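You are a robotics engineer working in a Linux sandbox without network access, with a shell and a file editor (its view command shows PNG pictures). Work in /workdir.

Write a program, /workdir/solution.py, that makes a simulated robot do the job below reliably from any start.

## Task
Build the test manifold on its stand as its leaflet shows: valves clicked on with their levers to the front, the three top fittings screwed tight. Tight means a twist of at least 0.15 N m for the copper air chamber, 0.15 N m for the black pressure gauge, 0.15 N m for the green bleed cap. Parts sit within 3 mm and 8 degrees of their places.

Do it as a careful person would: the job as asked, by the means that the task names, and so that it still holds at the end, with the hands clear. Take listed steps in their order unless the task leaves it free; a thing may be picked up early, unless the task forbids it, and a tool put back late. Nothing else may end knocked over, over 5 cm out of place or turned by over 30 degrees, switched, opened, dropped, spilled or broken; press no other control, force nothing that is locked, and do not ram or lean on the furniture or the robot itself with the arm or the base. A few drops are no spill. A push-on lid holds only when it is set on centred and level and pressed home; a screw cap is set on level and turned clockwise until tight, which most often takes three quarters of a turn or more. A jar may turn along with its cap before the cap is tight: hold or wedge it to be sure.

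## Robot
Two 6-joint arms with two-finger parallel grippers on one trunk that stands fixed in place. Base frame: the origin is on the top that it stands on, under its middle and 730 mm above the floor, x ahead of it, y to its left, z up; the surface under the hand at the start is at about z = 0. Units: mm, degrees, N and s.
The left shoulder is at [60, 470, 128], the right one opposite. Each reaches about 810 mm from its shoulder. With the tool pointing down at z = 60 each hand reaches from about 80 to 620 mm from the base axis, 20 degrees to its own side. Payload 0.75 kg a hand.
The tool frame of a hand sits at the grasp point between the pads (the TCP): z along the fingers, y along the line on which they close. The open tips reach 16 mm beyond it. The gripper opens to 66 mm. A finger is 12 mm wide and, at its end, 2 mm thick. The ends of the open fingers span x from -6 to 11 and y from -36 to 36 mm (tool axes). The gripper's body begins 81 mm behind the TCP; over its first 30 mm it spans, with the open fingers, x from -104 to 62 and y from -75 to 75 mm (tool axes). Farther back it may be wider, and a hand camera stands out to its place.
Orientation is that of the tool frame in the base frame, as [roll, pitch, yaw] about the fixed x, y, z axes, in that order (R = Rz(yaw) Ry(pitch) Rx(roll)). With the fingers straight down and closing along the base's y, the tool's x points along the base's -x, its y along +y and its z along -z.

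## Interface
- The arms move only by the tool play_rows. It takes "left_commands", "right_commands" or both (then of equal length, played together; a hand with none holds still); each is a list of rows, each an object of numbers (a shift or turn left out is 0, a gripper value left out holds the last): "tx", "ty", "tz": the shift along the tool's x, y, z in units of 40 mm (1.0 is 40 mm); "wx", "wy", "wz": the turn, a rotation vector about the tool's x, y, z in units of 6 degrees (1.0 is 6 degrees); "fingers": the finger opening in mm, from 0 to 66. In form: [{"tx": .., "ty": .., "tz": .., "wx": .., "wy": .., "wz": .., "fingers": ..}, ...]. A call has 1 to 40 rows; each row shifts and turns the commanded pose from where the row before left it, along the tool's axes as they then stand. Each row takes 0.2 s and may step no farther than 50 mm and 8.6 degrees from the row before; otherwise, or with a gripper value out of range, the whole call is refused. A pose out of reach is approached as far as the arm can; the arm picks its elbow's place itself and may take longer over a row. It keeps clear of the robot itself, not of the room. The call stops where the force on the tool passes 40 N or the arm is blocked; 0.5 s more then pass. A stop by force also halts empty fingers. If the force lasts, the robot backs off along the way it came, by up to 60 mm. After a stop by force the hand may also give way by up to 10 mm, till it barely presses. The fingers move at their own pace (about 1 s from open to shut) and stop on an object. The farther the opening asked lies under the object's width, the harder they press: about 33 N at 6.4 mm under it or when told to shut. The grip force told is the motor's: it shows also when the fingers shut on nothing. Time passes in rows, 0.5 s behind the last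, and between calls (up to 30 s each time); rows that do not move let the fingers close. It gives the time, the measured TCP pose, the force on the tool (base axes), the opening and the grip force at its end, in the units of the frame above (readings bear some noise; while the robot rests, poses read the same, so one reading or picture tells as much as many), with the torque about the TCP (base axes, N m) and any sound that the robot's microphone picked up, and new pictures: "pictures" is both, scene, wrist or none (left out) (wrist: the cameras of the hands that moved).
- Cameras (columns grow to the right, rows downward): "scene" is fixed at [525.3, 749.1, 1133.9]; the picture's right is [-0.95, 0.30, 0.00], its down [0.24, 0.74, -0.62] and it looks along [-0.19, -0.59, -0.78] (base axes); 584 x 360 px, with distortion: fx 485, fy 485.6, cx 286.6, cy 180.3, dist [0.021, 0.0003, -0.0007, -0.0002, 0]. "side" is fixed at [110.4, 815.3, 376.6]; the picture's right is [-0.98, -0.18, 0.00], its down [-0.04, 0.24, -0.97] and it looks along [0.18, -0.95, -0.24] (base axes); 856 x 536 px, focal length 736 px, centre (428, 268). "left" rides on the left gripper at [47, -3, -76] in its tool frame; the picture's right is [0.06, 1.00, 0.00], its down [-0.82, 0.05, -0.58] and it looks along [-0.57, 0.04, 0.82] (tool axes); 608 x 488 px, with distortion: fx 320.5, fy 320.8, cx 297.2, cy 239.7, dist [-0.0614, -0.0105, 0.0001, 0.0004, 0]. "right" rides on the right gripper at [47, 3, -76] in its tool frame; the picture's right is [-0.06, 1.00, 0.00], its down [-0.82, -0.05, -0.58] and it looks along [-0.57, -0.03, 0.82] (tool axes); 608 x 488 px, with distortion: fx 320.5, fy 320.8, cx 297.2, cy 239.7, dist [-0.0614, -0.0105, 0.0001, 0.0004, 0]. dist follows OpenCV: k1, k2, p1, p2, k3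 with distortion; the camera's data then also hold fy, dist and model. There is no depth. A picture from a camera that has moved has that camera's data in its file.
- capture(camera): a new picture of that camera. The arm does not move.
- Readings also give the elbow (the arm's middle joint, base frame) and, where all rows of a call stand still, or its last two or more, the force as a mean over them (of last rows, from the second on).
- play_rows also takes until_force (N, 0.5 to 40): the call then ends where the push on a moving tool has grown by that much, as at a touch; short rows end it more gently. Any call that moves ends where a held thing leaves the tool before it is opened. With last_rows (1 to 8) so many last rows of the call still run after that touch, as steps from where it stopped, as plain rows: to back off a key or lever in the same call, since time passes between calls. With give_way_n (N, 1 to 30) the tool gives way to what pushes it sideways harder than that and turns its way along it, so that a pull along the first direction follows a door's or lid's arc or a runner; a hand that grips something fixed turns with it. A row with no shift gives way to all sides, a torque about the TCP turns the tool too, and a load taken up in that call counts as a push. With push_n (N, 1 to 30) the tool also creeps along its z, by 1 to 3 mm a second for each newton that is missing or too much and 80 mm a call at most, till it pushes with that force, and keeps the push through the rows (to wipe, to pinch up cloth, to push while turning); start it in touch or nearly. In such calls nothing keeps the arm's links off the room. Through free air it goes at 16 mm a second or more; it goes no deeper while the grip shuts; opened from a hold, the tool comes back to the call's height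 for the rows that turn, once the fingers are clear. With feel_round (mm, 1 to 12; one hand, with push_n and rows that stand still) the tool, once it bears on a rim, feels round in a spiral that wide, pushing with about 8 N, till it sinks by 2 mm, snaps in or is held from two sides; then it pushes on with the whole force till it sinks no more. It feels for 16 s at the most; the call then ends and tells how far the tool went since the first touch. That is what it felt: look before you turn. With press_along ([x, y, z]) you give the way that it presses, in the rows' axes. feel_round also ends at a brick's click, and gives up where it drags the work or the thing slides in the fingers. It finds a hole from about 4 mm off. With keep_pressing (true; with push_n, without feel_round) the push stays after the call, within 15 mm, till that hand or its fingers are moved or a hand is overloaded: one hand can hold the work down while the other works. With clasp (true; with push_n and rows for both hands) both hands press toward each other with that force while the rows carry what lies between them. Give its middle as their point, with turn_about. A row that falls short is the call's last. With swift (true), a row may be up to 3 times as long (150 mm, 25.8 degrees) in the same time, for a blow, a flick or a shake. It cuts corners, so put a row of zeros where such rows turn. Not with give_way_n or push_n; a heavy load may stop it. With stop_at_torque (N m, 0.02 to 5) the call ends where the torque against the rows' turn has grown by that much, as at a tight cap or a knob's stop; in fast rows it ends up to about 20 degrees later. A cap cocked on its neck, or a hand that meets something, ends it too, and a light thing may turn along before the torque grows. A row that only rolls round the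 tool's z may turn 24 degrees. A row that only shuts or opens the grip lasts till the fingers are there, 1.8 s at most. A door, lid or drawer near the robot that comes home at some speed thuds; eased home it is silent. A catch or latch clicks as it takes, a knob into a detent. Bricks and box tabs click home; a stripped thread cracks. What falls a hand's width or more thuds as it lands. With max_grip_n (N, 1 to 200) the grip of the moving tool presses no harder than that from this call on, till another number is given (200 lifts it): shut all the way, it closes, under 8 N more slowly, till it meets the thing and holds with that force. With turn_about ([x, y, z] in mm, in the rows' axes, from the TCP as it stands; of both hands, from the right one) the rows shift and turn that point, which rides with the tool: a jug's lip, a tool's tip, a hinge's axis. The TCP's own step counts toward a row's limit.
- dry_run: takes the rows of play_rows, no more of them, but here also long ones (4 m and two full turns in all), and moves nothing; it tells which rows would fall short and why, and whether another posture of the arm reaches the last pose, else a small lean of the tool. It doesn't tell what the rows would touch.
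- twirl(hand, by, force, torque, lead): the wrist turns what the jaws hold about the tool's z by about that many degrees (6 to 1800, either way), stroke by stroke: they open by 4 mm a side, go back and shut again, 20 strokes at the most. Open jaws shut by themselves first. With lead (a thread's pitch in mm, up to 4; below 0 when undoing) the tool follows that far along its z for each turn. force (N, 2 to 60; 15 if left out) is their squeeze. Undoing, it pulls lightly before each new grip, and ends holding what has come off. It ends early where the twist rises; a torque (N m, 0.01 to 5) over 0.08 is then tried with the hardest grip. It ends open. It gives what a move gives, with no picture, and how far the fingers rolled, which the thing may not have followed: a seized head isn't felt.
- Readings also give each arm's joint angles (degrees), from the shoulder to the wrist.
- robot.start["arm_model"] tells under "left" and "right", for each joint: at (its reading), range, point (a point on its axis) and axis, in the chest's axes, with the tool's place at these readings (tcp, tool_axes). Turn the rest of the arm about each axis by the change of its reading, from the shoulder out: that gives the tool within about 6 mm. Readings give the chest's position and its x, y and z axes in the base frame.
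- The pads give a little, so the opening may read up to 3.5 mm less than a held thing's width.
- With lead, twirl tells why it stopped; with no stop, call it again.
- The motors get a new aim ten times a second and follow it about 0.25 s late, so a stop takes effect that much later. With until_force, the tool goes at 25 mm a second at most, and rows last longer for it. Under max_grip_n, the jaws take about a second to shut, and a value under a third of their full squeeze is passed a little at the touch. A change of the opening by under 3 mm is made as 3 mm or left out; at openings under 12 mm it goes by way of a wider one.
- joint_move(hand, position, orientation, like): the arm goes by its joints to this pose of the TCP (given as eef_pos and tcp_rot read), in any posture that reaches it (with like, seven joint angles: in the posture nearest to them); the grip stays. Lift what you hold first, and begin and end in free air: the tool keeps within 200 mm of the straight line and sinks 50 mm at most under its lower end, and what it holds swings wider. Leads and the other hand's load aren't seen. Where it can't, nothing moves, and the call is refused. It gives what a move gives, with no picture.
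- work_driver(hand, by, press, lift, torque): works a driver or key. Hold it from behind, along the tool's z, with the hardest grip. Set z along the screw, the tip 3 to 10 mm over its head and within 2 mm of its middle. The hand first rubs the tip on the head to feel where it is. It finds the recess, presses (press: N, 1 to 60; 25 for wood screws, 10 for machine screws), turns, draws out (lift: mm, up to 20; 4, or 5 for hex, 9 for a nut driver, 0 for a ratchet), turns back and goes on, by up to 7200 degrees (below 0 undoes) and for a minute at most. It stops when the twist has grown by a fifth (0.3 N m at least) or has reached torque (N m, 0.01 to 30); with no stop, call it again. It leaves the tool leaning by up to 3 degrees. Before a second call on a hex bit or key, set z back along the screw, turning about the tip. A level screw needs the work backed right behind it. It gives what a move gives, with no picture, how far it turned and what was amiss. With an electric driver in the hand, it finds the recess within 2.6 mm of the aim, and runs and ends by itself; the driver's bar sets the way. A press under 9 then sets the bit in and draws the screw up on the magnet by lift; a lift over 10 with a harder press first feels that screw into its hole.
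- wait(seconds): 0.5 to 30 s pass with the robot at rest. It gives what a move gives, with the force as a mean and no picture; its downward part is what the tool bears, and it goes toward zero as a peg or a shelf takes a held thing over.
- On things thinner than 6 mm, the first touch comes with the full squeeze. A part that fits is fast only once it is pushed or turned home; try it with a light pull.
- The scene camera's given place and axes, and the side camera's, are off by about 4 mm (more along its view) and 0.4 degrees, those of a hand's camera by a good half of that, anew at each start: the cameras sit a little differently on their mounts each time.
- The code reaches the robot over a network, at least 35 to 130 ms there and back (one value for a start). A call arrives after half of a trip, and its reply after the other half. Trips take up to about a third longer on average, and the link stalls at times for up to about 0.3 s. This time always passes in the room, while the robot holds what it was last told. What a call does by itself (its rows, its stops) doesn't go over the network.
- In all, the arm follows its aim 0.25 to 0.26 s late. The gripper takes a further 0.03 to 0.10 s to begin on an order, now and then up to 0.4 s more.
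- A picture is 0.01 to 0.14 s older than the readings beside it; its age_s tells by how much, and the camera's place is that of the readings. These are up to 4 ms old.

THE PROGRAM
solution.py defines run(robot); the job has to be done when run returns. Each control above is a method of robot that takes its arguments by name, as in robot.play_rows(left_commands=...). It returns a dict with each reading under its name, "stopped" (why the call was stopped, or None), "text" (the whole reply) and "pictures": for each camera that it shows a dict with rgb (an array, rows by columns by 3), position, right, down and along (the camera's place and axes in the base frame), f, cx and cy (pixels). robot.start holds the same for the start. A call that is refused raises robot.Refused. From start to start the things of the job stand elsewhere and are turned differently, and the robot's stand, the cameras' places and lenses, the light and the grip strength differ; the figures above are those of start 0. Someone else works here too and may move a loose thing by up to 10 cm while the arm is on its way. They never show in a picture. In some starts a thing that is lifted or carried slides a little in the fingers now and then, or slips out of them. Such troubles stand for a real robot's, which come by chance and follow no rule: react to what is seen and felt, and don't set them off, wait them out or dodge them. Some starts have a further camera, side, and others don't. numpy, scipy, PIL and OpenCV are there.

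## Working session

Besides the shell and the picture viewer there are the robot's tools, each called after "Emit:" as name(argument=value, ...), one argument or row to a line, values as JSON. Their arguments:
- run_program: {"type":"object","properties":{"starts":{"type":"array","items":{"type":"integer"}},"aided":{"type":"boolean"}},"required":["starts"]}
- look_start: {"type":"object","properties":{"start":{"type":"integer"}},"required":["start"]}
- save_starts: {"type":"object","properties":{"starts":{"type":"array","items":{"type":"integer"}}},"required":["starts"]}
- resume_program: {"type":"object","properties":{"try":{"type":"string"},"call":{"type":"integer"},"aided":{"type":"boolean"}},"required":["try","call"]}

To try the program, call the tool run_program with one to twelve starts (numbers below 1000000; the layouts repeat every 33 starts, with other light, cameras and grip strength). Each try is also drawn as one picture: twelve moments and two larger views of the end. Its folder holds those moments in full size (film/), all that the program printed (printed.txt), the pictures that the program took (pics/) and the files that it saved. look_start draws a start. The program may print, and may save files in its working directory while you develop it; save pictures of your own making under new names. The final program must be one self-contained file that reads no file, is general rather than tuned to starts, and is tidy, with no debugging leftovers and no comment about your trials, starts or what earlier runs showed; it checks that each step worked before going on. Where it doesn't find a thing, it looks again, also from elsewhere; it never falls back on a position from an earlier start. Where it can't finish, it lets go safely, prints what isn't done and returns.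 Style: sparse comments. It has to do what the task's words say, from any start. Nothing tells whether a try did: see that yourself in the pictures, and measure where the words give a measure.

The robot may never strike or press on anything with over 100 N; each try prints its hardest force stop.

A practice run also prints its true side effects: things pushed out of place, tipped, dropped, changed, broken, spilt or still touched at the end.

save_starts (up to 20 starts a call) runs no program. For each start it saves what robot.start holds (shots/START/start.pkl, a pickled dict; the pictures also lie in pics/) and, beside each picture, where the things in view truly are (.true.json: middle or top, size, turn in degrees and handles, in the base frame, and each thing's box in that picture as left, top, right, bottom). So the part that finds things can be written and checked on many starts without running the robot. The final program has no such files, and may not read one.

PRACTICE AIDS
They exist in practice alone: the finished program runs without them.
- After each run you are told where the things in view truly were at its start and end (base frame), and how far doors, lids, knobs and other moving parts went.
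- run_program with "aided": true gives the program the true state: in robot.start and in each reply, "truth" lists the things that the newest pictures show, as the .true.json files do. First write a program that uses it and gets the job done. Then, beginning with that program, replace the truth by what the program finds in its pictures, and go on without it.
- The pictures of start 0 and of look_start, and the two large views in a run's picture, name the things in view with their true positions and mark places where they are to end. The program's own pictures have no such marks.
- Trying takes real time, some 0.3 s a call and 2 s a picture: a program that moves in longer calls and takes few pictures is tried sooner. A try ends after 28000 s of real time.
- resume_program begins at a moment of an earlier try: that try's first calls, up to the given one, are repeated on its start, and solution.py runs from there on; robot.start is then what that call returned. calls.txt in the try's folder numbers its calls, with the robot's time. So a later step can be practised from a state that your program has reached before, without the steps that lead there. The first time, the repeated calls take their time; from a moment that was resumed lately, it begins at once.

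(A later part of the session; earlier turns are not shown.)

```bash
cd /workdir; ls; wc -l src/* dev/*.py
```

```text
dev
pics
runs
shots
solution.py
src
start0
v
  159 src/a_geom.py
  121 src/b_shapes.py
   67 src/c_paint.py
  140 src/d_photo.py
   81 src/e_arm.py
  152 src/f_parts.py
  131 src/g_fit.py
  240 src/h_world.py
   19 dev/armfit.py
   40 dev/armfit2.py
   42 dev/calib.py
   46 dev/common.py
   22 dev/dimfit.py
   24 dev/err0.py
   56 dev/exp_act.py
   58 dev/exp_cal.py
   46 dev/exp_fing.py
   32 dev/exp_head.py
   19 dev/exp_survey.py
   17 dev/fing.py
   27 dev/fing2.py
   19 dev/kin0.py
   44 dev/label.py
   13 dev/lib.py
   69 dev/parts_dims.py
   51 dev/replay.py
   77 dev/sfm.py
   17 dev/stiff.py
   44 dev/stiff2.py
   38 dev/survey_design.py
   11 dev/t.py
   26 dev/train.py
 1948 total
```

```bash
cd /workdir; cat src/a_geom.py src/b_shapes.py src/e_arm.py
```

```text
import itertools
import math

import cv2
import numpy as np
from scipy import ndimage
from scipy.spatial import ConvexHull
from scipy.spatial.transform import Rotation

EX, EY, EZ = np.eye(3)
DOWN = np.diag([-1.0, 1.0, -1.0])


def vec(*a):
    return np.array(a, float)


def norm(v):
    return float(np.linalg.norm(v))


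def unit(v):
    v = np.asarray(v, float)
    return v / np.maximum(np.linalg.norm(v, axis=-1, keepdims=True), 1e-9)


def rotv(w):
    """Rotation matrix of a rotation vector in degrees."""
    return cv2.Rodrigues(np.radians(np.asarray(w, float)))[0]


def logr(R):
    return Rotation.from_matrix(R).as_rotvec(degrees=True)


def rx(a):
    c, s = math.cos(math.radians(a)), math.sin(math.radians(a))
    return np.array([[1, 0, 0], [0, c, -s], [0, s, c]])


def ry(a):
    c, s = math.cos(math.radians(a)), math.sin(math.radians(a))
    return np.array([[c, 0, s], [0, 1, 0], [-s, 0, c]])


def rz(a):
    c, s = math.cos(math.radians(a)), math.sin(math.radians(a))
    return np.array([[c, -s, 0], [s, c, 0], [0, 0, 1]])


def frame(R=None, p=(0, 0, 0)):
    T = np.eye(4)
    if R is not None:
        T[:3, :3] = R
    T[:3, 3] = p
    return T


def inv(T):
    return frame(T[:3, :3].T, -T[:3, :3].T @ T[:3, 3])


def apply(T, X):
    return np.asarray(X, float) @ T[:3, :3].T + T[:3, 3]


def shifted(T, d):
    return frame(T[:3, :3], T[:3, 3] + d)


def turned(T, w, about):
    """T turned by the rotation vector w (base axes) about a point."""
    R = rotv(w)
    return frame(R, about - R @ about) @ T


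def angle(a, b):
    return math.degrees(math.atan2(norm(np.cross(a, b)), float(np.dot(a, b))))


def swing(a, b):
    """The least rotation vector that takes direction a to b."""
    c = np.cross(a, b)
    if norm(c) < 1e-9:
        c = np.cross(a, EX if abs(unit(a)[0]) < 0.9 else EY)
    return unit(c) * angle(a, b)


def wrap(a, period=360.0):
    return (a + period / 2) % period - period / 2


def apart(A, B):
    return norm(A[:3, 3] - B[:3, 3]), norm(logr(A[:3, :3].T @ B[:3, :3]))


def between(A, B, s):
    R = A[:3, :3] @ rotv(s * logr(A[:3, :3].T @ B[:3, :3]))
    return frame(R, A[:3, 3] + s * (B[:3, 3] - A[:3, 3]))


# ---------------------------------------------------------------- kinematics

SHOULDER = {'left': vec(60, 470, 128), 'right': vec(60, -470, 128)}
SENSE = {'left': vec(-1, 1, 1, -1, 1, -1), 'right': np.ones(6)}
UPPER, FOREARM, HAND = vec(59.5, 0, 300), 300.0, 199.8
Q_LOW, Q_HIGH = vec(-175, -104, 16, -175, -105, -175), vec(175, 70, 178, 175, 126, 175)


def chain(side, q):
    """The tool's frame, and each joint's axis and a point on it."""
    R1 = rz(q[0])
    R2 = R1 @ ry(q[1])
    R3 = R2 @ ry(q[2])
    R4 = R3 @ rz(q[3])
    R5 = R4 @ ry(q[4])
    base = SHOULDER[side]
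    elbow = base + R2 @ UPPER
    wrist = elbow + FOREARM * R3[:, 2]
    axes = np.array([EZ, R1[:, 1], R1[:, 1], R3[:, 2], R4[:, 1], R5[:, 2]])
    points = np.array([base, base, elbow, wrist, wrist, wrist])
    return frame(R5 @ rz(q[5]), wrist + HAND * R5[:, 2]), axes, points


def forward(side, q):
    return chain(side, q)[0]


def jacobian(side, q):
    """Shift (mm) and turn (rad) of the tool per radian of each joint."""
    T, axes, points = chain(side, q)
    return np.vstack([np.cross(axes, T[:3, 3] - points).T, axes.T])


def inverse(side, T, near=None):
    """Joint angles for a pose, or None. Without near, the wrist is bent downward."""
    R = T[:3, :3]
    w = T[:3, 3] - HAND * R[:, 2] - SHOULDER[side]
    r, upper = math.hypot(w[0], w[1]), math.hypot(UPPER[0], UPPER[2])
    c = (r * r + w[2] ** 2 - upper ** 2 - FOREARM ** 2) / (2 * upper * FOREARM)
    if abs(c) > 1:
        return None
    bend, offset = math.acos(c), math.atan2(UPPER[0], UPPER[2])
    lean = math.atan2(r, w[2]) - math.atan2(FOREARM * math.sin(bend), upper + FOREARM * c)
    q = [math.degrees(a) for a in (math.atan2(w[1], w[0]), lean - offset, bend + offset)]
    M = (rz(q[0]) @ ry(q[1] + q[2])).T @ R
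    wrist = np.degrees([math.atan2(M[1, 2], M[0, 2]), math.acos(min(1.0, max(-1.0, M[2, 2]))),
                        math.atan2(M[2, 1], -M[2, 0])])
    if near is not None:
        flipped = vec(wrap(wrist[0] + 180), -wrist[1], wrap(wrist[2] + 180))
        if np.abs(wrap(flipped - near[3:])).sum() < np.abs(wrap(wrist - near[3:])).sum():
            wrist = flipped
    return np.concatenate([q, wrist])


def slack(q):
    """Degrees left to the nearest joint limit."""
    return -1.0 if q is None else float(min((q - Q_LOW).min(), (Q_HIGH - q).min()))

# ---------------------------------------------------------------- shapes

WOOD, BRASS, COPPER, RED, YELLOW, BLUE, GREEN, DARK, WHITE, STEEL = range(10)
HOLE, OPEN, HIDDEN = 10, 11, 12


def corners(x, y, z):
    return np.array(list(itertools.product(x, y, z)), float)


class Shape:
    """A union of cone frustums and convex blocks, which can be ray-cast and outlined."""

    def __init__(self):
        self.rounds, self.blocks = [], []

    def lathe(self, profile, paint, at=(0, 0, 0), axis=EZ):
        group = len(self.rounds)
        for k, ((z0, r0), (z1, r1)) in enumerate(zip(profile, profile[1:])):
            self.rounds.append((np.add(at, z0 * axis), axis, z1 - z0, r0, r1, paint, group,
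                                k == 0, k == len(profile) - 2))
        return self

    def rod(self, z0, z1, r, paint, at=(0, 0, 0), axis=EZ):
        return self.lathe([(z0, r), (z1, r)], paint, at, axis)

    def disc(self, z, r, paint, at=(0, 0, 0), axis=EZ):
        return self.rod(z - 0.03, z + 0.03, r, paint, at, axis)

    def block(self, points, paint):
        self.blocks.append((np.asarray(points, float), paint))
        return self

    def done(self):
        cols = [np.array(c) for c in zip(*self.rounds)] if self.rounds else [np.zeros(0)] * 7
        self.at, self.axis, self.h, self.r0, self.r1, self.paint, self.group = cols[:7]
        self.planes, self.pieces, rims = [], [], []
        for at, axis, h, r0, r1, paint, _, first, last in self.rounds:
            u = unit(np.cross(axis, EX if abs(axis[0]) < 0.9 else EY))
            ends = []
            for z, r, sharp in ((0, r0, first and h > 0.1), (h, r1, last)):
                a = np.linspace(0, 2 * np.pi, 16 if r < 6.9 else 28 if r < 19 else 48, endpoint=False)
                out = np.outer(np.cos(a), u) + np.outer(np.sin(a), np.cross(axis, u))
                ends.append(at + z * axis + r * out[::2])
                if h > 0.1 or sharp:
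                    rims.append((at + z * axis + r * out, np.cross(axis, out) * r * a[1]))
            self.pieces.append(np.concatenate(ends))
        for points, paint in self.blocks:
            hull = ConvexHull(points)
            eq = hull.equations
            self.planes.append((eq[np.unique(eq.round(3), axis=0, return_index=True)[1]], paint))
            self.pieces.append(points)
            edges = {tuple(sorted(np.delete(tri, k))) for i, tri in enumerate(hull.simplices)
                     for k, j in enumerate(hull.neighbors[i]) if eq[i, :3] @ eq[j, :3] < 0.9999}
            for i, j in sorted(edges):
                n = min(40, max(2, int(norm(points[j] - points[i]) / 3 + 0.37)))
                step = (points[j] - points[i]) / n
                rims.append((points[i] + np.outer(np.arange(n) + 0.5, step), np.tile(step, (n, 1))))
        self.rim_points = np.concatenate([r[0] for r in rims])
        self.rim_steps = np.concatenate([r[1] for r in rims])
        self.cloud = np.concatenate(self.pieces)
        self.middle = (self.cloud.min(0) + self.cloud.max(0)) / 2
        self.radius = np.linalg.norm(self.cloud - self.middle, axis=1).max() + 1
        counts = np.where(self.h > 1, np.maximum(1, (self.h / 3 + 0.37).astype(int)), 0)
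        self.flank = np.repeat(np.arange(len(counts)), counts)
        self.flank_count = counts[self.flank]
        self.flank_at = np.concatenate([(np.arange(n) + 0.5) / n for n in counts if n] or [[]])
        return self

    def outline(self, eye):
        """Points on all edges and on the round flanks' silhouettes, with their spacing vectors."""
        if not len(self.flank):
            return self.rim_points, self.rim_steps
        d = eye - self.at
        along = (d * self.axis).sum(1)
        across = d - along[:, None] * self.axis
        u = unit(across)
        far = np.maximum(np.linalg.norm(across, axis=1), 1e-6)
        c = np.clip((self.r0 + (self.r1 - self.r0) * along / self.h) / far, -1, 1)[:, None]
        points, steps, k = [self.rim_points], [self.rim_steps], self.flank
        for sign in (-1, 1):
            out = c * u + sign * np.sqrt(1 - c * c) * np.cross(self.axis, u)
            run = self.h[:, None] * self.axis + (self.r1 - self.r0)[:, None] * out
            points.append((self.at + self.r0[:, None] * out)[k] + self.flank_at[:, None] * run[k])
            steps.append(run[k] / self.flank_count[:, None])
        return np.concatenate(points), np.concatenate(steps)

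    def cast(self, eye, rays):
        """Range, paint and face number of what each unit ray meets first."""
        n = len(rays)
        best, paint, face = np.full(n, np.inf), np.full(n, OPEN), np.full(n, -1)
        with np.errstate(divide='ignore', invalid='ignore'):
            if self.rounds:
                d = eye - self.at
                oz, dz, k = (d * self.axis).sum(1), rays @ self.axis.T, (self.r1 - self.r0) / self.h
                r = self.r0 + k * oz
                a = 1 - dz * dz
                b = rays @ d.T - oz * dz
                c = (d * d).sum(1) - oz * oz
                A, B = a - (k * dz) ** 2, b - r * k * dz
                side = (-B - np.sqrt(B * B - A * (c - r * r))) / A
                z = oz + side * dz
                side = np.where((z >= 0) & (z <= self.h) & (side > 0), side, np.inf)
                end = (np.where(oz < 0, 0, self.h) - oz) / dz
                inside = a * end * end + 2 * b * end + c <= np.where(oz < 0, self.r0, self.r1) ** 2
                end = np.where(inside & (end > 0) & ((oz < 0) | (oz > self.h)), end, np.inf)
                both = np.hstack([side, end])
                first = both.argmin(1)
                best = both[np.arange(n), first]
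                met = np.isfinite(best)
                paint[met] = np.tile(self.paint, 2)[first[met]]
                face[met] = np.r_[self.group, self.group + 50][first[met]]
            for k, (planes, colour) in enumerate(self.planes):
                rate = rays @ planes[:, :3].T
                t = -(planes[:, :3] @ eye + planes[:, 3]) / rate
                enter = np.where(rate < 0, t, -np.inf)
                t0 = enter.max(1)
                met = (t0 > 0) & (t0 <= np.where(rate > 0, t, np.inf).min(1)) & (t0 < best)
                best[met], paint[met], face[met] = t0[met], colour, 100 + 30 * k + enter.argmax(1)[met]
        return best, paint, face


# ---------------------------------------------------------------- arms

FRICTION = vec(0.25, 0.45, 0.38, 0.1, 0.08, 0.25)
STIFFNESS = vec(0.75, 6.2, 7.5, 1.0, 4.0, 0.3)


def sag(side, q):
    """How far each joint's aim has to lie from it to carry the arm's weight."""
    T, axes, points = chain(side, q)
    links = ((0.8, (points[1] + points[2]) / 2, 2), (0.7, (points[2] + points[3]) / 2, 4),
             (0.8, apply(T, (-10, 0, -110)), 6))
    torque = np.zeros(6)
    for mass, middle, joints in links:
        torque[:joints] += (np.cross(middle - points, 0.00981 * mass * EZ) * axes).sum(1)[:joints]
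    return torque / STIFFNESS


class Arm:
    """One arm: its readings, its estimated errors and the aim that its motors have."""

    def __init__(self, robot, side):
        self.robot, self.side = robot, side
        self.offsets, self.base = np.zeros(6), np.zeros(3)
        self.mount, self.wobble = np.eye(4), np.zeros(6)
        self.read(robot.start)
        self.lag = np.zeros(6)
        self.aim = self.q + sag(side, self.q)

    def read(self, reply):
        side = self.side
        R = Rotation.from_euler('xyz', reply[side + '_tcp_rot'], degrees=True).as_matrix()
        told = np.delete(reply[side + '_joint angles'], 2) * SENSE[side]
        q = inverse(side, frame(R, reply[side + '_eef_pos']), told)
        self.q = told if q is None or np.abs(q - told).max() > 1 else q
        self.gap, self.grip = reply[side + '_finger_gap'], reply[side + '_finger_force']
        self.force = np.array(reply.get(side + '_mean force', reply[side + '_ft_force']), float)
        self.torque = np.array(reply[side + '_ft_torque'], float)

    def pose_at(self, q):
        T = shifted(forward(self.side, q + self.offsets), self.base)
        return frame(rotv(self.wobble[3:]) @ T[:3, :3], T[:3, 3] + self.wobble[:3])

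    @property
    def pose(self):
        return self.pose_at(self.q)

    def joints_for(self, T):
        T = frame(rotv(-self.wobble[3:]) @ T[:3, :3], T[:3, 3] - self.wobble[:3] - self.base)
        q = inverse(self.side, T)
        return None if q is None else q - self.offsets

    def rows_to(self, aims, step):
        rows, last = [], self.aim
        for aim in aims:
            for n in itertools.count(1):
                poses = [forward(self.side, last + (aim - last) * s) for s in np.linspace(0, 1, n + 1)]
                steps = [inv(a) @ b for a, b in zip(poses, poses[1:])]
                values = [np.r_[D[:3, 3] / 40, logr(D[:3, :3]) / 6] for D in steps]
                if all(norm(v[:3]) * 40 <= step and norm(v[3:]) * 6 <= 8.3 for v in values):
                    break
            rows += [dict(zip(('tx', 'ty', 'tz', 'wx', 'wy', 'wz'), map(float, v))) for v in values]
            last = aim
        return rows

    def play(self, path, fingers=None, step=45, rest=0, picture=False, **options):
        """Takes the joints through the path, with aims that make up for weight and friction."""
        aims, last, first = [], self.q, self.q
        for q in path:
            self.lag = self.lag + (FRICTION * np.sign(q - last) - self.lag) * np.minimum(1, np.abs(q - last) / 0.12)
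            aims.append(q + sag(self.side, q) + self.lag)
            last = q
        rows = self.rows_to(aims, step) + [{} for _ in range(rest)]
        if fingers is not None:
            rows[0]['fingers'] = float(fingers)
        for k in range(0, len(rows), 40):
            shown = 'wrist' if picture and k + 40 >= len(rows) else 'none'
            reply = self.robot.play_rows(**{self.side + '_commands': rows[k:k + 40]}, pictures=shown, **options)
        self.read(reply)
        self.aim = aims[-1] if aims else self.aim
        return reply
```

```bash
cd /workdir; cut -c1-160 src/c_paint.py | sed -n '1,200p' | grep -v '^    \[' ; cat src/d_photo.py src/f_parts.py
```

```text
# ---------------------------------------------------------------- paints

WOOD_TONE = vec(0.19, -0.32, 4.5)
TONE_LOW, TONE_STEP, TONE_CELLS = vec(-1.2, -1.7, -2.5), vec(0.025, 0.03, 0.25), (104, 96, 16)
# paint, share, mean and spread of (log r/g, log b/g, log g) against the bare top, and the r-b correlation
TONES = [
    (WOOD, 7.0, 0.0, -0.01, -0.05, 0.035, 0.045, 0.35, -0.4),
    (WOOD, 0.7, 0.05, -0.07, -0.7, 0.04, 0.07, 0.4, -0.4),
    (BRASS, 1.0, 0.06, -0.48, 0.0, 0.04, 0.09, 0.35, -0.4),
    (BRASS, 0.35, 0.15, -0.65, -0.6, 0.07, 0.2, 0.35, -0.6),
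    (BRASS, 0.15, -0.01, -0.29, 0.6, 0.055, 0.1, 0.35, -0.7),
    (COPPER, 0.55, 0.34, -0.25, -0.3, 0.05, 0.07, 0.35, -0.5),
    (COPPER, 0.35, 0.46, -0.46, -0.7, 0.055, 0.12, 0.35, -0.5),
    (COPPER, 0.1, 0.18, -0.08, 0.3, 0.12, 0.08, 0.36, -0.8),
    (RED, 1.0, 0.92, 0.13, -0.75, 0.15, 0.08, 0.4, -0.5),
    (YELLOW, 1.0, 0.0, -0.95, 0.4, 0.035, 0.22, 0.35, -0.4),
    (BLUE, 1.0, -0.7, 0.78, -0.25, 0.12, 0.07, 0.4, -0.65),
    (GREEN, 1.0, -0.76, -0.17, -0.05, 0.11, 0.07, 0.4, 0.5),
    (DARK, 1.6, -0.17, 0.29, -0.75, 0.035, 0.045, 0.35, -0.2),
    (DARK, 0.4, -0.11, 0.21, -1.2, 0.055, 0.07, 0.4, -0.4),
    (WHITE, 1.5, -0.16, 0.24, 0.6, 0.04, 0.045, 0.3, -0.2),
    (STEEL, 1.5, -0.255, 0.335, -0.4, 0.033, 0.04, 0.3, -0.2),
]


def tone(rgb):
    g = np.log(rgb + 4)
    return np.stack([g[..., 0] - g[..., 1], g[..., 2] - g[..., 1], g[..., 1]], -1)


def tone_cell(t):
    i = np.clip((t - TONE_LOW) / TONE_STEP, 0, np.subtract(TONE_CELLS, 1)).astype(np.int32)
    return (i[..., 0] * TONE_CELLS[1] + i[..., 1]) * TONE_CELLS[2] + i[..., 2]


def wood_tone(rgb, known=None):
    """The tone of the bare top in a picture. Once a camera's hue is known, only the brightness is sought."""
    t = tone(rgb[::6, ::6]).reshape(-1, 3)
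    first = mode = WOOD_TONE if known is None else known
    for width in (0.1, 0.07, 0.05, 0.04) if known is None else (0.03, 0.03):
        w = np.exp(-0.5 * (((t - mode) / [width, 1.3 * width, 0.6]) ** 2).sum(1))
        mode = (w @ t + 30 * first) / (w.sum() + 30)
        if known is not None:
            mode[:2] = known[:2]
    return mode


def paint_odds():
    t = TONE_LOW + (np.indices(TONE_CELLS).reshape(3, -1).T + 0.5) * TONE_STEP
    odds = np.zeros((len(t), HIDDEN + 1), np.float32)
    for paint, share, *row in TONES:
        d, rho = (t - row[:3]) / row[3:6], row[6]
        m = (d[:, 0] ** 2 - 2 * rho * d[:, 0] * d[:, 1] + d[:, 1] ** 2) / (1 - rho * rho) + d[:, 2] ** 2
        odds[:, paint] += share * (1 + m / 8) ** -5.5 / (np.prod(row[3:6]) * math.sqrt(1 - rho * rho))
    return odds / (odds.sum(1, keepdims=True) + 0.02)


def paint_evidence():
    """For each tone cell: how well it goes with a paint, then how badly with the air beside that paint."""
    shares = np.bincount([row[0] for row in TONES], [row[1] for row in TONES], HIDDEN + 1)
    inside = np.clip(np.log((ODDS + 1e-4) * shares.sum() / np.maximum(shares, 1e-3)) / 2, -1, 1) * (shares > 0)
    return np.pad(np.hstack([inside, -ODDS]), ((0, 1), (0, 0))).astype(np.float32)


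ODDS = paint_odds()
EVIDENCE, BLANK = paint_evidence(), len(ODDS)

# ---------------------------------------------------------------- pictures

class Photo:
    """A picture with its lens, its camera's pose and the paint odds of its pixels."""

    def __init__(self, shot, pose=None, level=None):
        soft = cv2.GaussianBlur(np.asarray(shot['rgb'], np.float32), (0, 0), 0.7)
        self.soft = (soft * 256).astype(np.uint16)
        self.size = vec(*soft.shape[1::-1])
        self.f = vec(shot['f'], shot.get('fy', shot['f']))
        self.centre = vec(shot['cx'], shot['cy'])
        self.dist = np.asarray(shot.get('dist', np.zeros(5)), float)
        axes = np.linalg.svd(np.array([shot['right'], shot['down'], shot['along']], float).T)
        self.told = frame(axes[0] @ axes[2], shot['position'])
        self.pose = self.told if pose is None else pose
        self.wood = wood_tone(soft, level)
        self.map = self.cells(cv2.resize(soft, None, fx=0.5, fy=0.5, interpolation=cv2.INTER_AREA))
        self.screens = []

    def to_pixels(self, P):
        xy = P[..., :2] / np.maximum(P[..., 2:], 1.0)
        r2 = np.minimum((xy * xy).sum(-1, keepdims=True), 2.5)
        return xy * (1 + self.dist[0] * r2 + self.dist[1] * r2 * r2) * self.f + self.centre

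    def project(self, X):
        return self.to_pixels(apply(inv(self.pose), X))

    def to_rays(self, uv):
        bent = (np.asarray(uv, float) - self.centre) / self.f
        xy = bent
        for _ in range(7):
            r2 = np.minimum((xy * xy).sum(-1, keepdims=True), 2.5)
            xy = bent / (1 + self.dist[0] * r2 + self.dist[1] * r2 * r2)
        return unit(np.concatenate([xy, np.ones_like(xy[..., :1])], -1))

    def within(self, uv, margin=2):
        return ((uv > margin) & (uv < self.size - 1 - margin)).all(-1)

    def colours(self, uv):
        uv = uv.astype(np.float32)
        return cv2.remap(self.soft, uv[..., 0], uv[..., 1], cv2.INTER_LINEAR, borderMode=cv2.BORDER_REPLICATE) / 256

    def cells(self, rgb):
        return tone_cell(tone(rgb) - self.wood)

    def cells_at(self, P, cells=None):
        """The tone cells at points given in camera axes; BLANK where nothing is to be seen."""
        uv = self.to_pixels(P)
        i = np.clip((uv + 0.5) / 2, 0, self.size / 2 - 1).astype(np.int32)
        found = (self.left if cells is None else cells)[i[..., 1], i[..., 0]]
        return np.where(self.within(uv, 0) & (P[..., 2] > 25), found, BLANK)

    def blank_out(self, shape, T, cells):
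        """Hides what a shape covers from later searches."""
        M = inv(self.pose) @ T
        for piece in shape.pieces:
            P = apply(M, piece)
            if (P[:, 2] > 5).sum() > 2:
                hull = cv2.convexHull(np.clip(self.to_pixels(P[P[:, 2] > 5]) / 2, -2000, 2000).astype(np.int32))
                cv2.fillConvexPoly(cells, hull, BLANK)

    def cast(self, scene, rays):
        """As Shape.cast, over (shape, pose) pairs and in camera axes; also gives the pair's index."""
        n = len(rays)
        best, paint, face, owner = np.full(n, np.inf), np.full(n, OPEN), np.full(n, -1), np.full(n, -1)
        for k, (shape, T) in enumerate(scene):
            view = inv(T) @ self.pose
            to = apply(inv(view), shape.middle)
            near = np.flatnonzero((rays @ to) * np.abs(rays @ to) > to @ to - shape.radius ** 2) \
                if norm(to) > shape.radius else np.arange(n)
            if len(near):
                t, p, f = shape.cast(view[:3, 3], rays[near] @ view[:3, :3].T)
                met = t < best[near]
                i = near[met]
                best[i], paint[i], face[i], owner[i] = t[met], p[met], f[met] + 1000 * k, k
        return best, paint, face, owner

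    def contour(self, scene, k):
        """The visible edge points of scene[k], with their normals and the paints on both sides."""
        shape, T = scene[k]
        M = inv(self.pose) @ T
        X, steps = shape.outline(inv(M)[:3, 3])
        P = apply(M, X)
        uv = self.to_pixels(P)
        run = self.to_pixels(P + 0.01 * steps @ M[:3, :3].T) - uv
        i = np.flatnonzero((P[:, 2] > 25) & self.within(uv, 3) & (np.abs(run).sum(1) > 0.002))
        far = np.linalg.norm(P[i], axis=1)
        i = i[self.cast(scene, P[i] / far[:, None])[0] > far - 0.4]
        normal = unit(run[i])[:, ::-1] * [1, -1]
        reach, paint, face, owner = (a.reshape(2, -1) for a in self.cast(
            scene, self.to_rays(np.concatenate([uv[i] - 0.9 * normal, uv[i] + 0.9 * normal]))))
        behind = reach > np.linalg.norm(P[i], axis=1) + 3
        paint = np.where((paint == HIDDEN) & behind, OPEN, paint)
        own = (owner == k).any(0) & (face[0] != face[1]) & (paint != HIDDEN).all(0)
        i = i[own]
        return {'index': i, 'X': X[i], 'uv': uv[i], 'normal': normal[own], 'paint': paint[:, own],
                'weight': np.minimum(1.0, np.linalg.norm(run[i], axis=1) * 100 / 4)}

    def match(self, c, reach):
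        """Finds each contour point's edge along its normal: adds 'offset' (pixels) and 'trust'."""
        n, half = len(c['uv']), int(reach) + 4
        if not n:
            return dict(c, offset=np.zeros(0), trust=np.zeros(0))
        t, rows = np.arange(-half, half + 1), np.arange(n)
        line = c['uv'][:, None] + t[None, :, None] * c['normal'][:, None]
        along = 0.8 * c['normal'][:, None, ::-1] * [1, -1]
        rgb = (self.colours(line + along) + self.colours(line - along)) / 2
        cell = self.cells(rgb)
        pa, pb = (ODDS[cell, p[:, None]] for p in c['paint'])
        pa, pb = (np.where(p[:, None] == OPEN, 1 - y, x) for p, x, y in zip(c['paint'], (pa, pb), (pb, pa)))

        def mean3(x, start):
            return sum(x[:, start + j:len(t) - 7 + start + j] for j in range(3)) / 3

        step = np.maximum(mean3(pa, 0) + mean3(pa, 1) - 2 * mean3(pa, 4), 0) / 2 * 0.5 \
            + np.maximum(mean3(pb, 4) + mean3(pb, 5) - 2 * mean3(pb, 1), 0) / 2 * 0.5
        flat = np.log(rgb + 12)
        slope = np.diff(flat, axis=1)
        grey = slope.mean(2, keepdims=True)
        sharp = np.sqrt((grey[..., 0] ** 2 + 4 * ((slope - grey) ** 2).sum(2)))[:, 3:-3]
        plain = (c['paint'][0] == c['paint'][1]) | (c['paint'] == HOLE).any(0)
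        step = np.where(plain[:, None], 0.35, step)
        mid = t[3:-4] + 0.5
        score = step * sharp / (sharp + 0.1) * np.exp(-0.35 * (mid / reach) ** 2)
        best = score.argmax(1) + 3
        jump = rgb[rows, best + 3] + rgb[rows, best + 2] - rgb[rows, best - 1] - rgb[rows, best - 2]
        rate = (np.diff(rgb, axis=1) * unit(jump)[:, None]).sum(2)
        peak = best - 1 + np.stack([rate[rows, best + j] for j in (-1, 0, 1)]).argmax(0)
        low, top, high = (rate[rows, peak + j] for j in (-1, 0, 1))
        fine = np.clip(0.5 * (high - low) / np.maximum(2 * top - low - high, 1e-3), -0.5, 0.5)
        trust = np.clip((score.max(1) - 0.1) / 0.3, 0, 1) * np.where(plain, 1.0 * (reach < 4.5), 1.0)
        return dict(c, offset=t[peak] + 0.5 + fine, trust=trust, plain=plain)

    def gradient(self, X, normal):
        """Pixels moved along each normal per mm that the points X move."""
        P = apply(inv(self.pose), X)
        uv = self.to_pixels(P)
        g = [((self.to_pixels(P + 0.05 * e) - uv) * normal).sum(1) / 0.05 for e in np.eye(3)]
        return np.stack(g, 1) @ self.pose[:3, :3].T, uv


# ---------------------------------------------------------------- parts

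PITCH = 80.0


def sphere_points(n):
    k = np.arange(n) + 0.5
    z, a = 1 - 2 * k / n, k * math.pi * (3 - math.sqrt(5))
    return np.stack([np.sqrt(1 - z * z) * np.cos(a), np.sqrt(1 - z * z) * np.sin(a), z], 1)


def turns(n, period=360):
    return np.arange(n) * period / n


class Kind:
    """What a sort of thing looks like from all sides, and the ways in which it can lie."""

    VIEWS = sphere_points(90)

    def __init__(self, shape, keys, rests, dots=80, twins=(rx(0), rx(180))):
        self.shape, self.keys = shape.done(), keys
        self.rests, self.twins = np.array(rests), np.array([frame(R) for R in twins])
        stencils = [self.stencil(view, dots) for view in self.VIEWS]
        self.points, self.paints, self.areas = (np.array(a) for a in zip(*stencils))
        self.inner = dots

    def stencil(self, view, dots):
        shape = self.shape
        u = unit(np.cross(view, EZ))
        axes = np.array([u, np.cross(view, u)])
        flat = (shape.cloud - shape.middle) @ axes.T
        step = math.sqrt(np.prod(np.ptp(flat, axis=0)) / (5 * dots))
        grid = np.stack(np.meshgrid(*(np.arange(a - 3 * step, b + 3 * step, step)
                                      for a, b in zip(flat.min(0), flat.max(0)))), -1)
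        eye = shape.middle + 600 * view
        rays = unit(grid.reshape(-1, 2) @ axes - 600 * view)
        far, paint, _ = shape.cast(eye, rays)
        air = ~np.isfinite(far).reshape(grid.shape[:2])
        gap, nearest = ndimage.distance_transform_edt(air, return_indices=True)
        nearest = np.ravel_multi_index(nearest, air.shape).ravel()
        inner, ring = np.flatnonzero(~air), np.flatnonzero((gap > 1.2) & (gap < 2.5))
        i = np.concatenate([a[(np.arange(n) * 0.618034 % 1 * len(a)).astype(int)]
                            for a, n in ((inner, dots), (ring, dots // 2))])
        return eye + rays[i] * far[nearest[i], None], paint[nearest[i]] + air.ravel()[i] * (HIDDEN + 1), \
            len(inner) * step ** 2

    def evidence(self, photo, poses):
        """For each pose: the area of well-painted surface less that of ill-painted, and the area in view."""
        M = (inv(photo.pose) @ poses).astype(np.float32)
        score, seen = np.zeros((2, len(M)))
        uv = photo.to_pixels(M[:, :3, 3])
        margin = -self.shape.radius * photo.f[0] / np.maximum(M[:, 2:3, 3], 30) / 2
        i = np.flatnonzero((M[:, 2, 3] > 20) & photo.within(uv, margin))
        R, t = M[i, :3, :3], M[i, :3, 3]
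        k = ((-np.einsum('nij,ni->nj', R, t) - self.shape.middle) @ self.VIEWS.T).argmax(1)
        cells = photo.cells_at(self.points[k].astype(np.float32) @ R.transpose(0, 2, 1) + t[:, None])
        weight = self.areas[k] * np.clip(350 / np.maximum(t[:, 2], 1), 0, 1) ** 2 / self.inner
        score[i] = EVIDENCE[cells, self.paints[k]].sum(1) * weight
        seen[i] = (cells[:, :self.inner] != BLANK).sum(1) * weight
        return score, seen


def rests(upright, lying, spins=1, yaws=16):
    poses = [frame(rz(a) @ rx(flip), (0, 0, upright)) for flip in (0, 180) for a in turns(1 if spins == 1 else 12)]
    return poses + [frame(rz(a) @ ry(90) @ rz(b), (0, 0, lying)) for a in turns(yaws) for b in turns(spins)]


def valve_kind(paint):
    shape = Shape().rod(-35, -15.2, 13.3, BRASS).rod(15.2, 35, 13.3, BRASS)
    shape.lathe([(-15.2, 13.3), (-10.4, 15.9), (5.9, 15.9), (15.2, 13.3)], paint)
    shape.block(corners((21.5, 28.7), (-6.5, 6.5), (-8.1, 26.4)), paint).rod(15, 21.5, 3, HOLE, axis=EX)
    twins = [rz(a) @ rx(b) for a in turns(16) for b in (0, 180)]
    return Kind(shape.disc(35, 9.2, HOLE).disc(-35, 9.2, HOLE), [paint], rests(35, 15, 8), 160, twins)


def stand_kind():
    shape = Shape().block(corners((-38.8, 38.8), (-109.8, 109.8), (0, 12)), STEEL)
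    for y, paint in ((PITCH, RED), (0, YELLOW), (-PITCH, BLUE)):
        shape.block([rz(a) @ (14, 0, z) + y * EY for a in turns(6) for z in (11.9, 29.6)], BRASS)
        shape.rod(29.6, 48.8, 7.5, COPPER, y * EY).disc(12.1, 6.9, paint, (-28.3, y, 0))
    for k in (1, -1):
        shape.block(corners((-11.1, 11.1), (k * 109.8, k * 131.7), (0, 4.8)), STEEL)
        shape.rod(4.8, 6.4, 4.8, WHITE, k * 122.1 * EY)
    return Kind(shape, [STEEL], [np.eye(4)], 300)


def header_kind():
    shape = Shape().rod(-99.6, 99.6, 12.6, BRASS, (0, 0, 2), EX)
    for x in (-PITCH, 0, PITCH):
        shape.rod(-32, 2, 13.1, BRASS, x * EX).rod(2, 20.3, 10.3, BRASS, x * EX).rod(20.3, 32, 5.1, BRASS, x * EX)
        shape.disc(-32, 8.5, HOLE, x * EX)
    poses = [frame(rz(a) @ rx(b), (0, 0, z)) for a in turns(18, 180) for b, z in ((0, 32), (90, 13), (-90, 13))]
    return Kind(shape, [BRASS], poses, 200, [rx(a) for a in turns(8)])


def make_kinds():
    pipe = Shape().rod(-50, 50, 7.6, COPPER).disc(50, 6.7, HOLE).disc(-50, 6.7, HOLE)
    sleeve = Shape().rod(-27, 27, 16.8, DARK).disc(27, 9.2, HOLE).disc(-27, 9.2, HOLE)
    chamber = Shape().rod(-38.5, -24.5, 11, BRASS).disc(-38.5, 6.5, HOLE)
    chamber.lathe([(-24.5, 11.1), (-16, 13.1), (29, 13.1), (34.5, 10.3), (38.8, 3.5)], COPPER)
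    gauge = Shape().rod(-19, -1.2, 11.2, BRASS).rod(-1.2, 19, 24.7, DARK).disc(19.1, 22.1, WHITE).disc(-19, 6.5, HOLE)
    cap = Shape().rod(-14, 1, 11.1, BRASS).lathe([(1, 15), (12, 15.1), (14, 14.2)], GREEN).disc(-14, 6.5, HOLE)
    return {
        'stand': stand_kind(), 'header': header_kind(),
        'red': valve_kind(RED), 'yellow': valve_kind(YELLOW), 'blue': valve_kind(BLUE),
        'pipe': Kind(pipe, [COPPER], rests(50, 8)[1:14]), 'sleeve': Kind(sleeve, [DARK], rests(27, 16)[1:10]),
        'chamber': Kind(chamber, [COPPER], rests(38.5, 13.5, yaws=24), 120),
        'gauge': Kind(gauge, [WHITE, DARK], rests(19, 22), 120),
        'cap': Kind(cap, [GREEN], rests(14, 14)),
    }


CUPS = [(3, 40), (59, 40), (115, 40)]
# each board: where to seek it, its pegs' height, its pegs, its cups
BOARDS = [((230, 470, 20, 270), 30, [(-121, 40), (-56, 40), (-96, -42), (28, -42), (103, -42)], CUPS),
          ((230, 470, -500, -260), 21, [(-80, 41), (0, 41), (79, 41), (-89.5, -40), (4.5, -40), (98.5, -40)], [])]


def board_shape(height, pegs, cups):
    shape = Shape().block(corners((-145, 145), (-75, 75), (0, 12)), WOOD)
    for x, y in pegs:
        shape.rod(12, height, 7, WOOD, (x, y, 0))
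    for x, y in cups:
        shape.rod(12, 29, 13, WOOD, (x, y, 0))
    return shape.done()


FINGER = np.array([[8.4, 0, 16.1], [8.4, 2.2, 16.1], [-1.5, 0, 16.3], [-1.5, 2.2, 16.3],
                   [18.5, 4, -33], [17.5, 22.4, -30], [-24.4, 6.3, -47], [-24, 22, -40]])


def finger_shape(k, paint):
    grown = FINGER + (FINGER - FINGER.mean(0)) * vec(0.1, 0.1, 0.03) * (paint == HIDDEN)
    shape = Shape().block(grown * (1, k, 1), paint).rod(3, 26, 15, HIDDEN, (20, 0, -53), k * EY)
    return shape.block(corners((-25, 24), (3 * k, 26 * k), (-75, -46)), HIDDEN).done()


HAND_BLOCKS = [((-25, 22), (-75, 75), (-93, -70)), ((-28, 22), (-30, 30), (-130, -90)),
               ((-104, -28), (-26, 26), (-128, -85)), ((22, 62), (-22, 22), (-93, -70))]


def hand_shape():
    shape = Shape().rod(-230, -130, 36, HIDDEN)
    for block in HAND_BLOCKS:
        shape.block(corners(*block), HIDDEN)
    return shape.done()


FINGER_SCREENS = {k: finger_shape(k, HIDDEN) for k in (1, -1)}
HAND_SCREEN = hand_shape()
```

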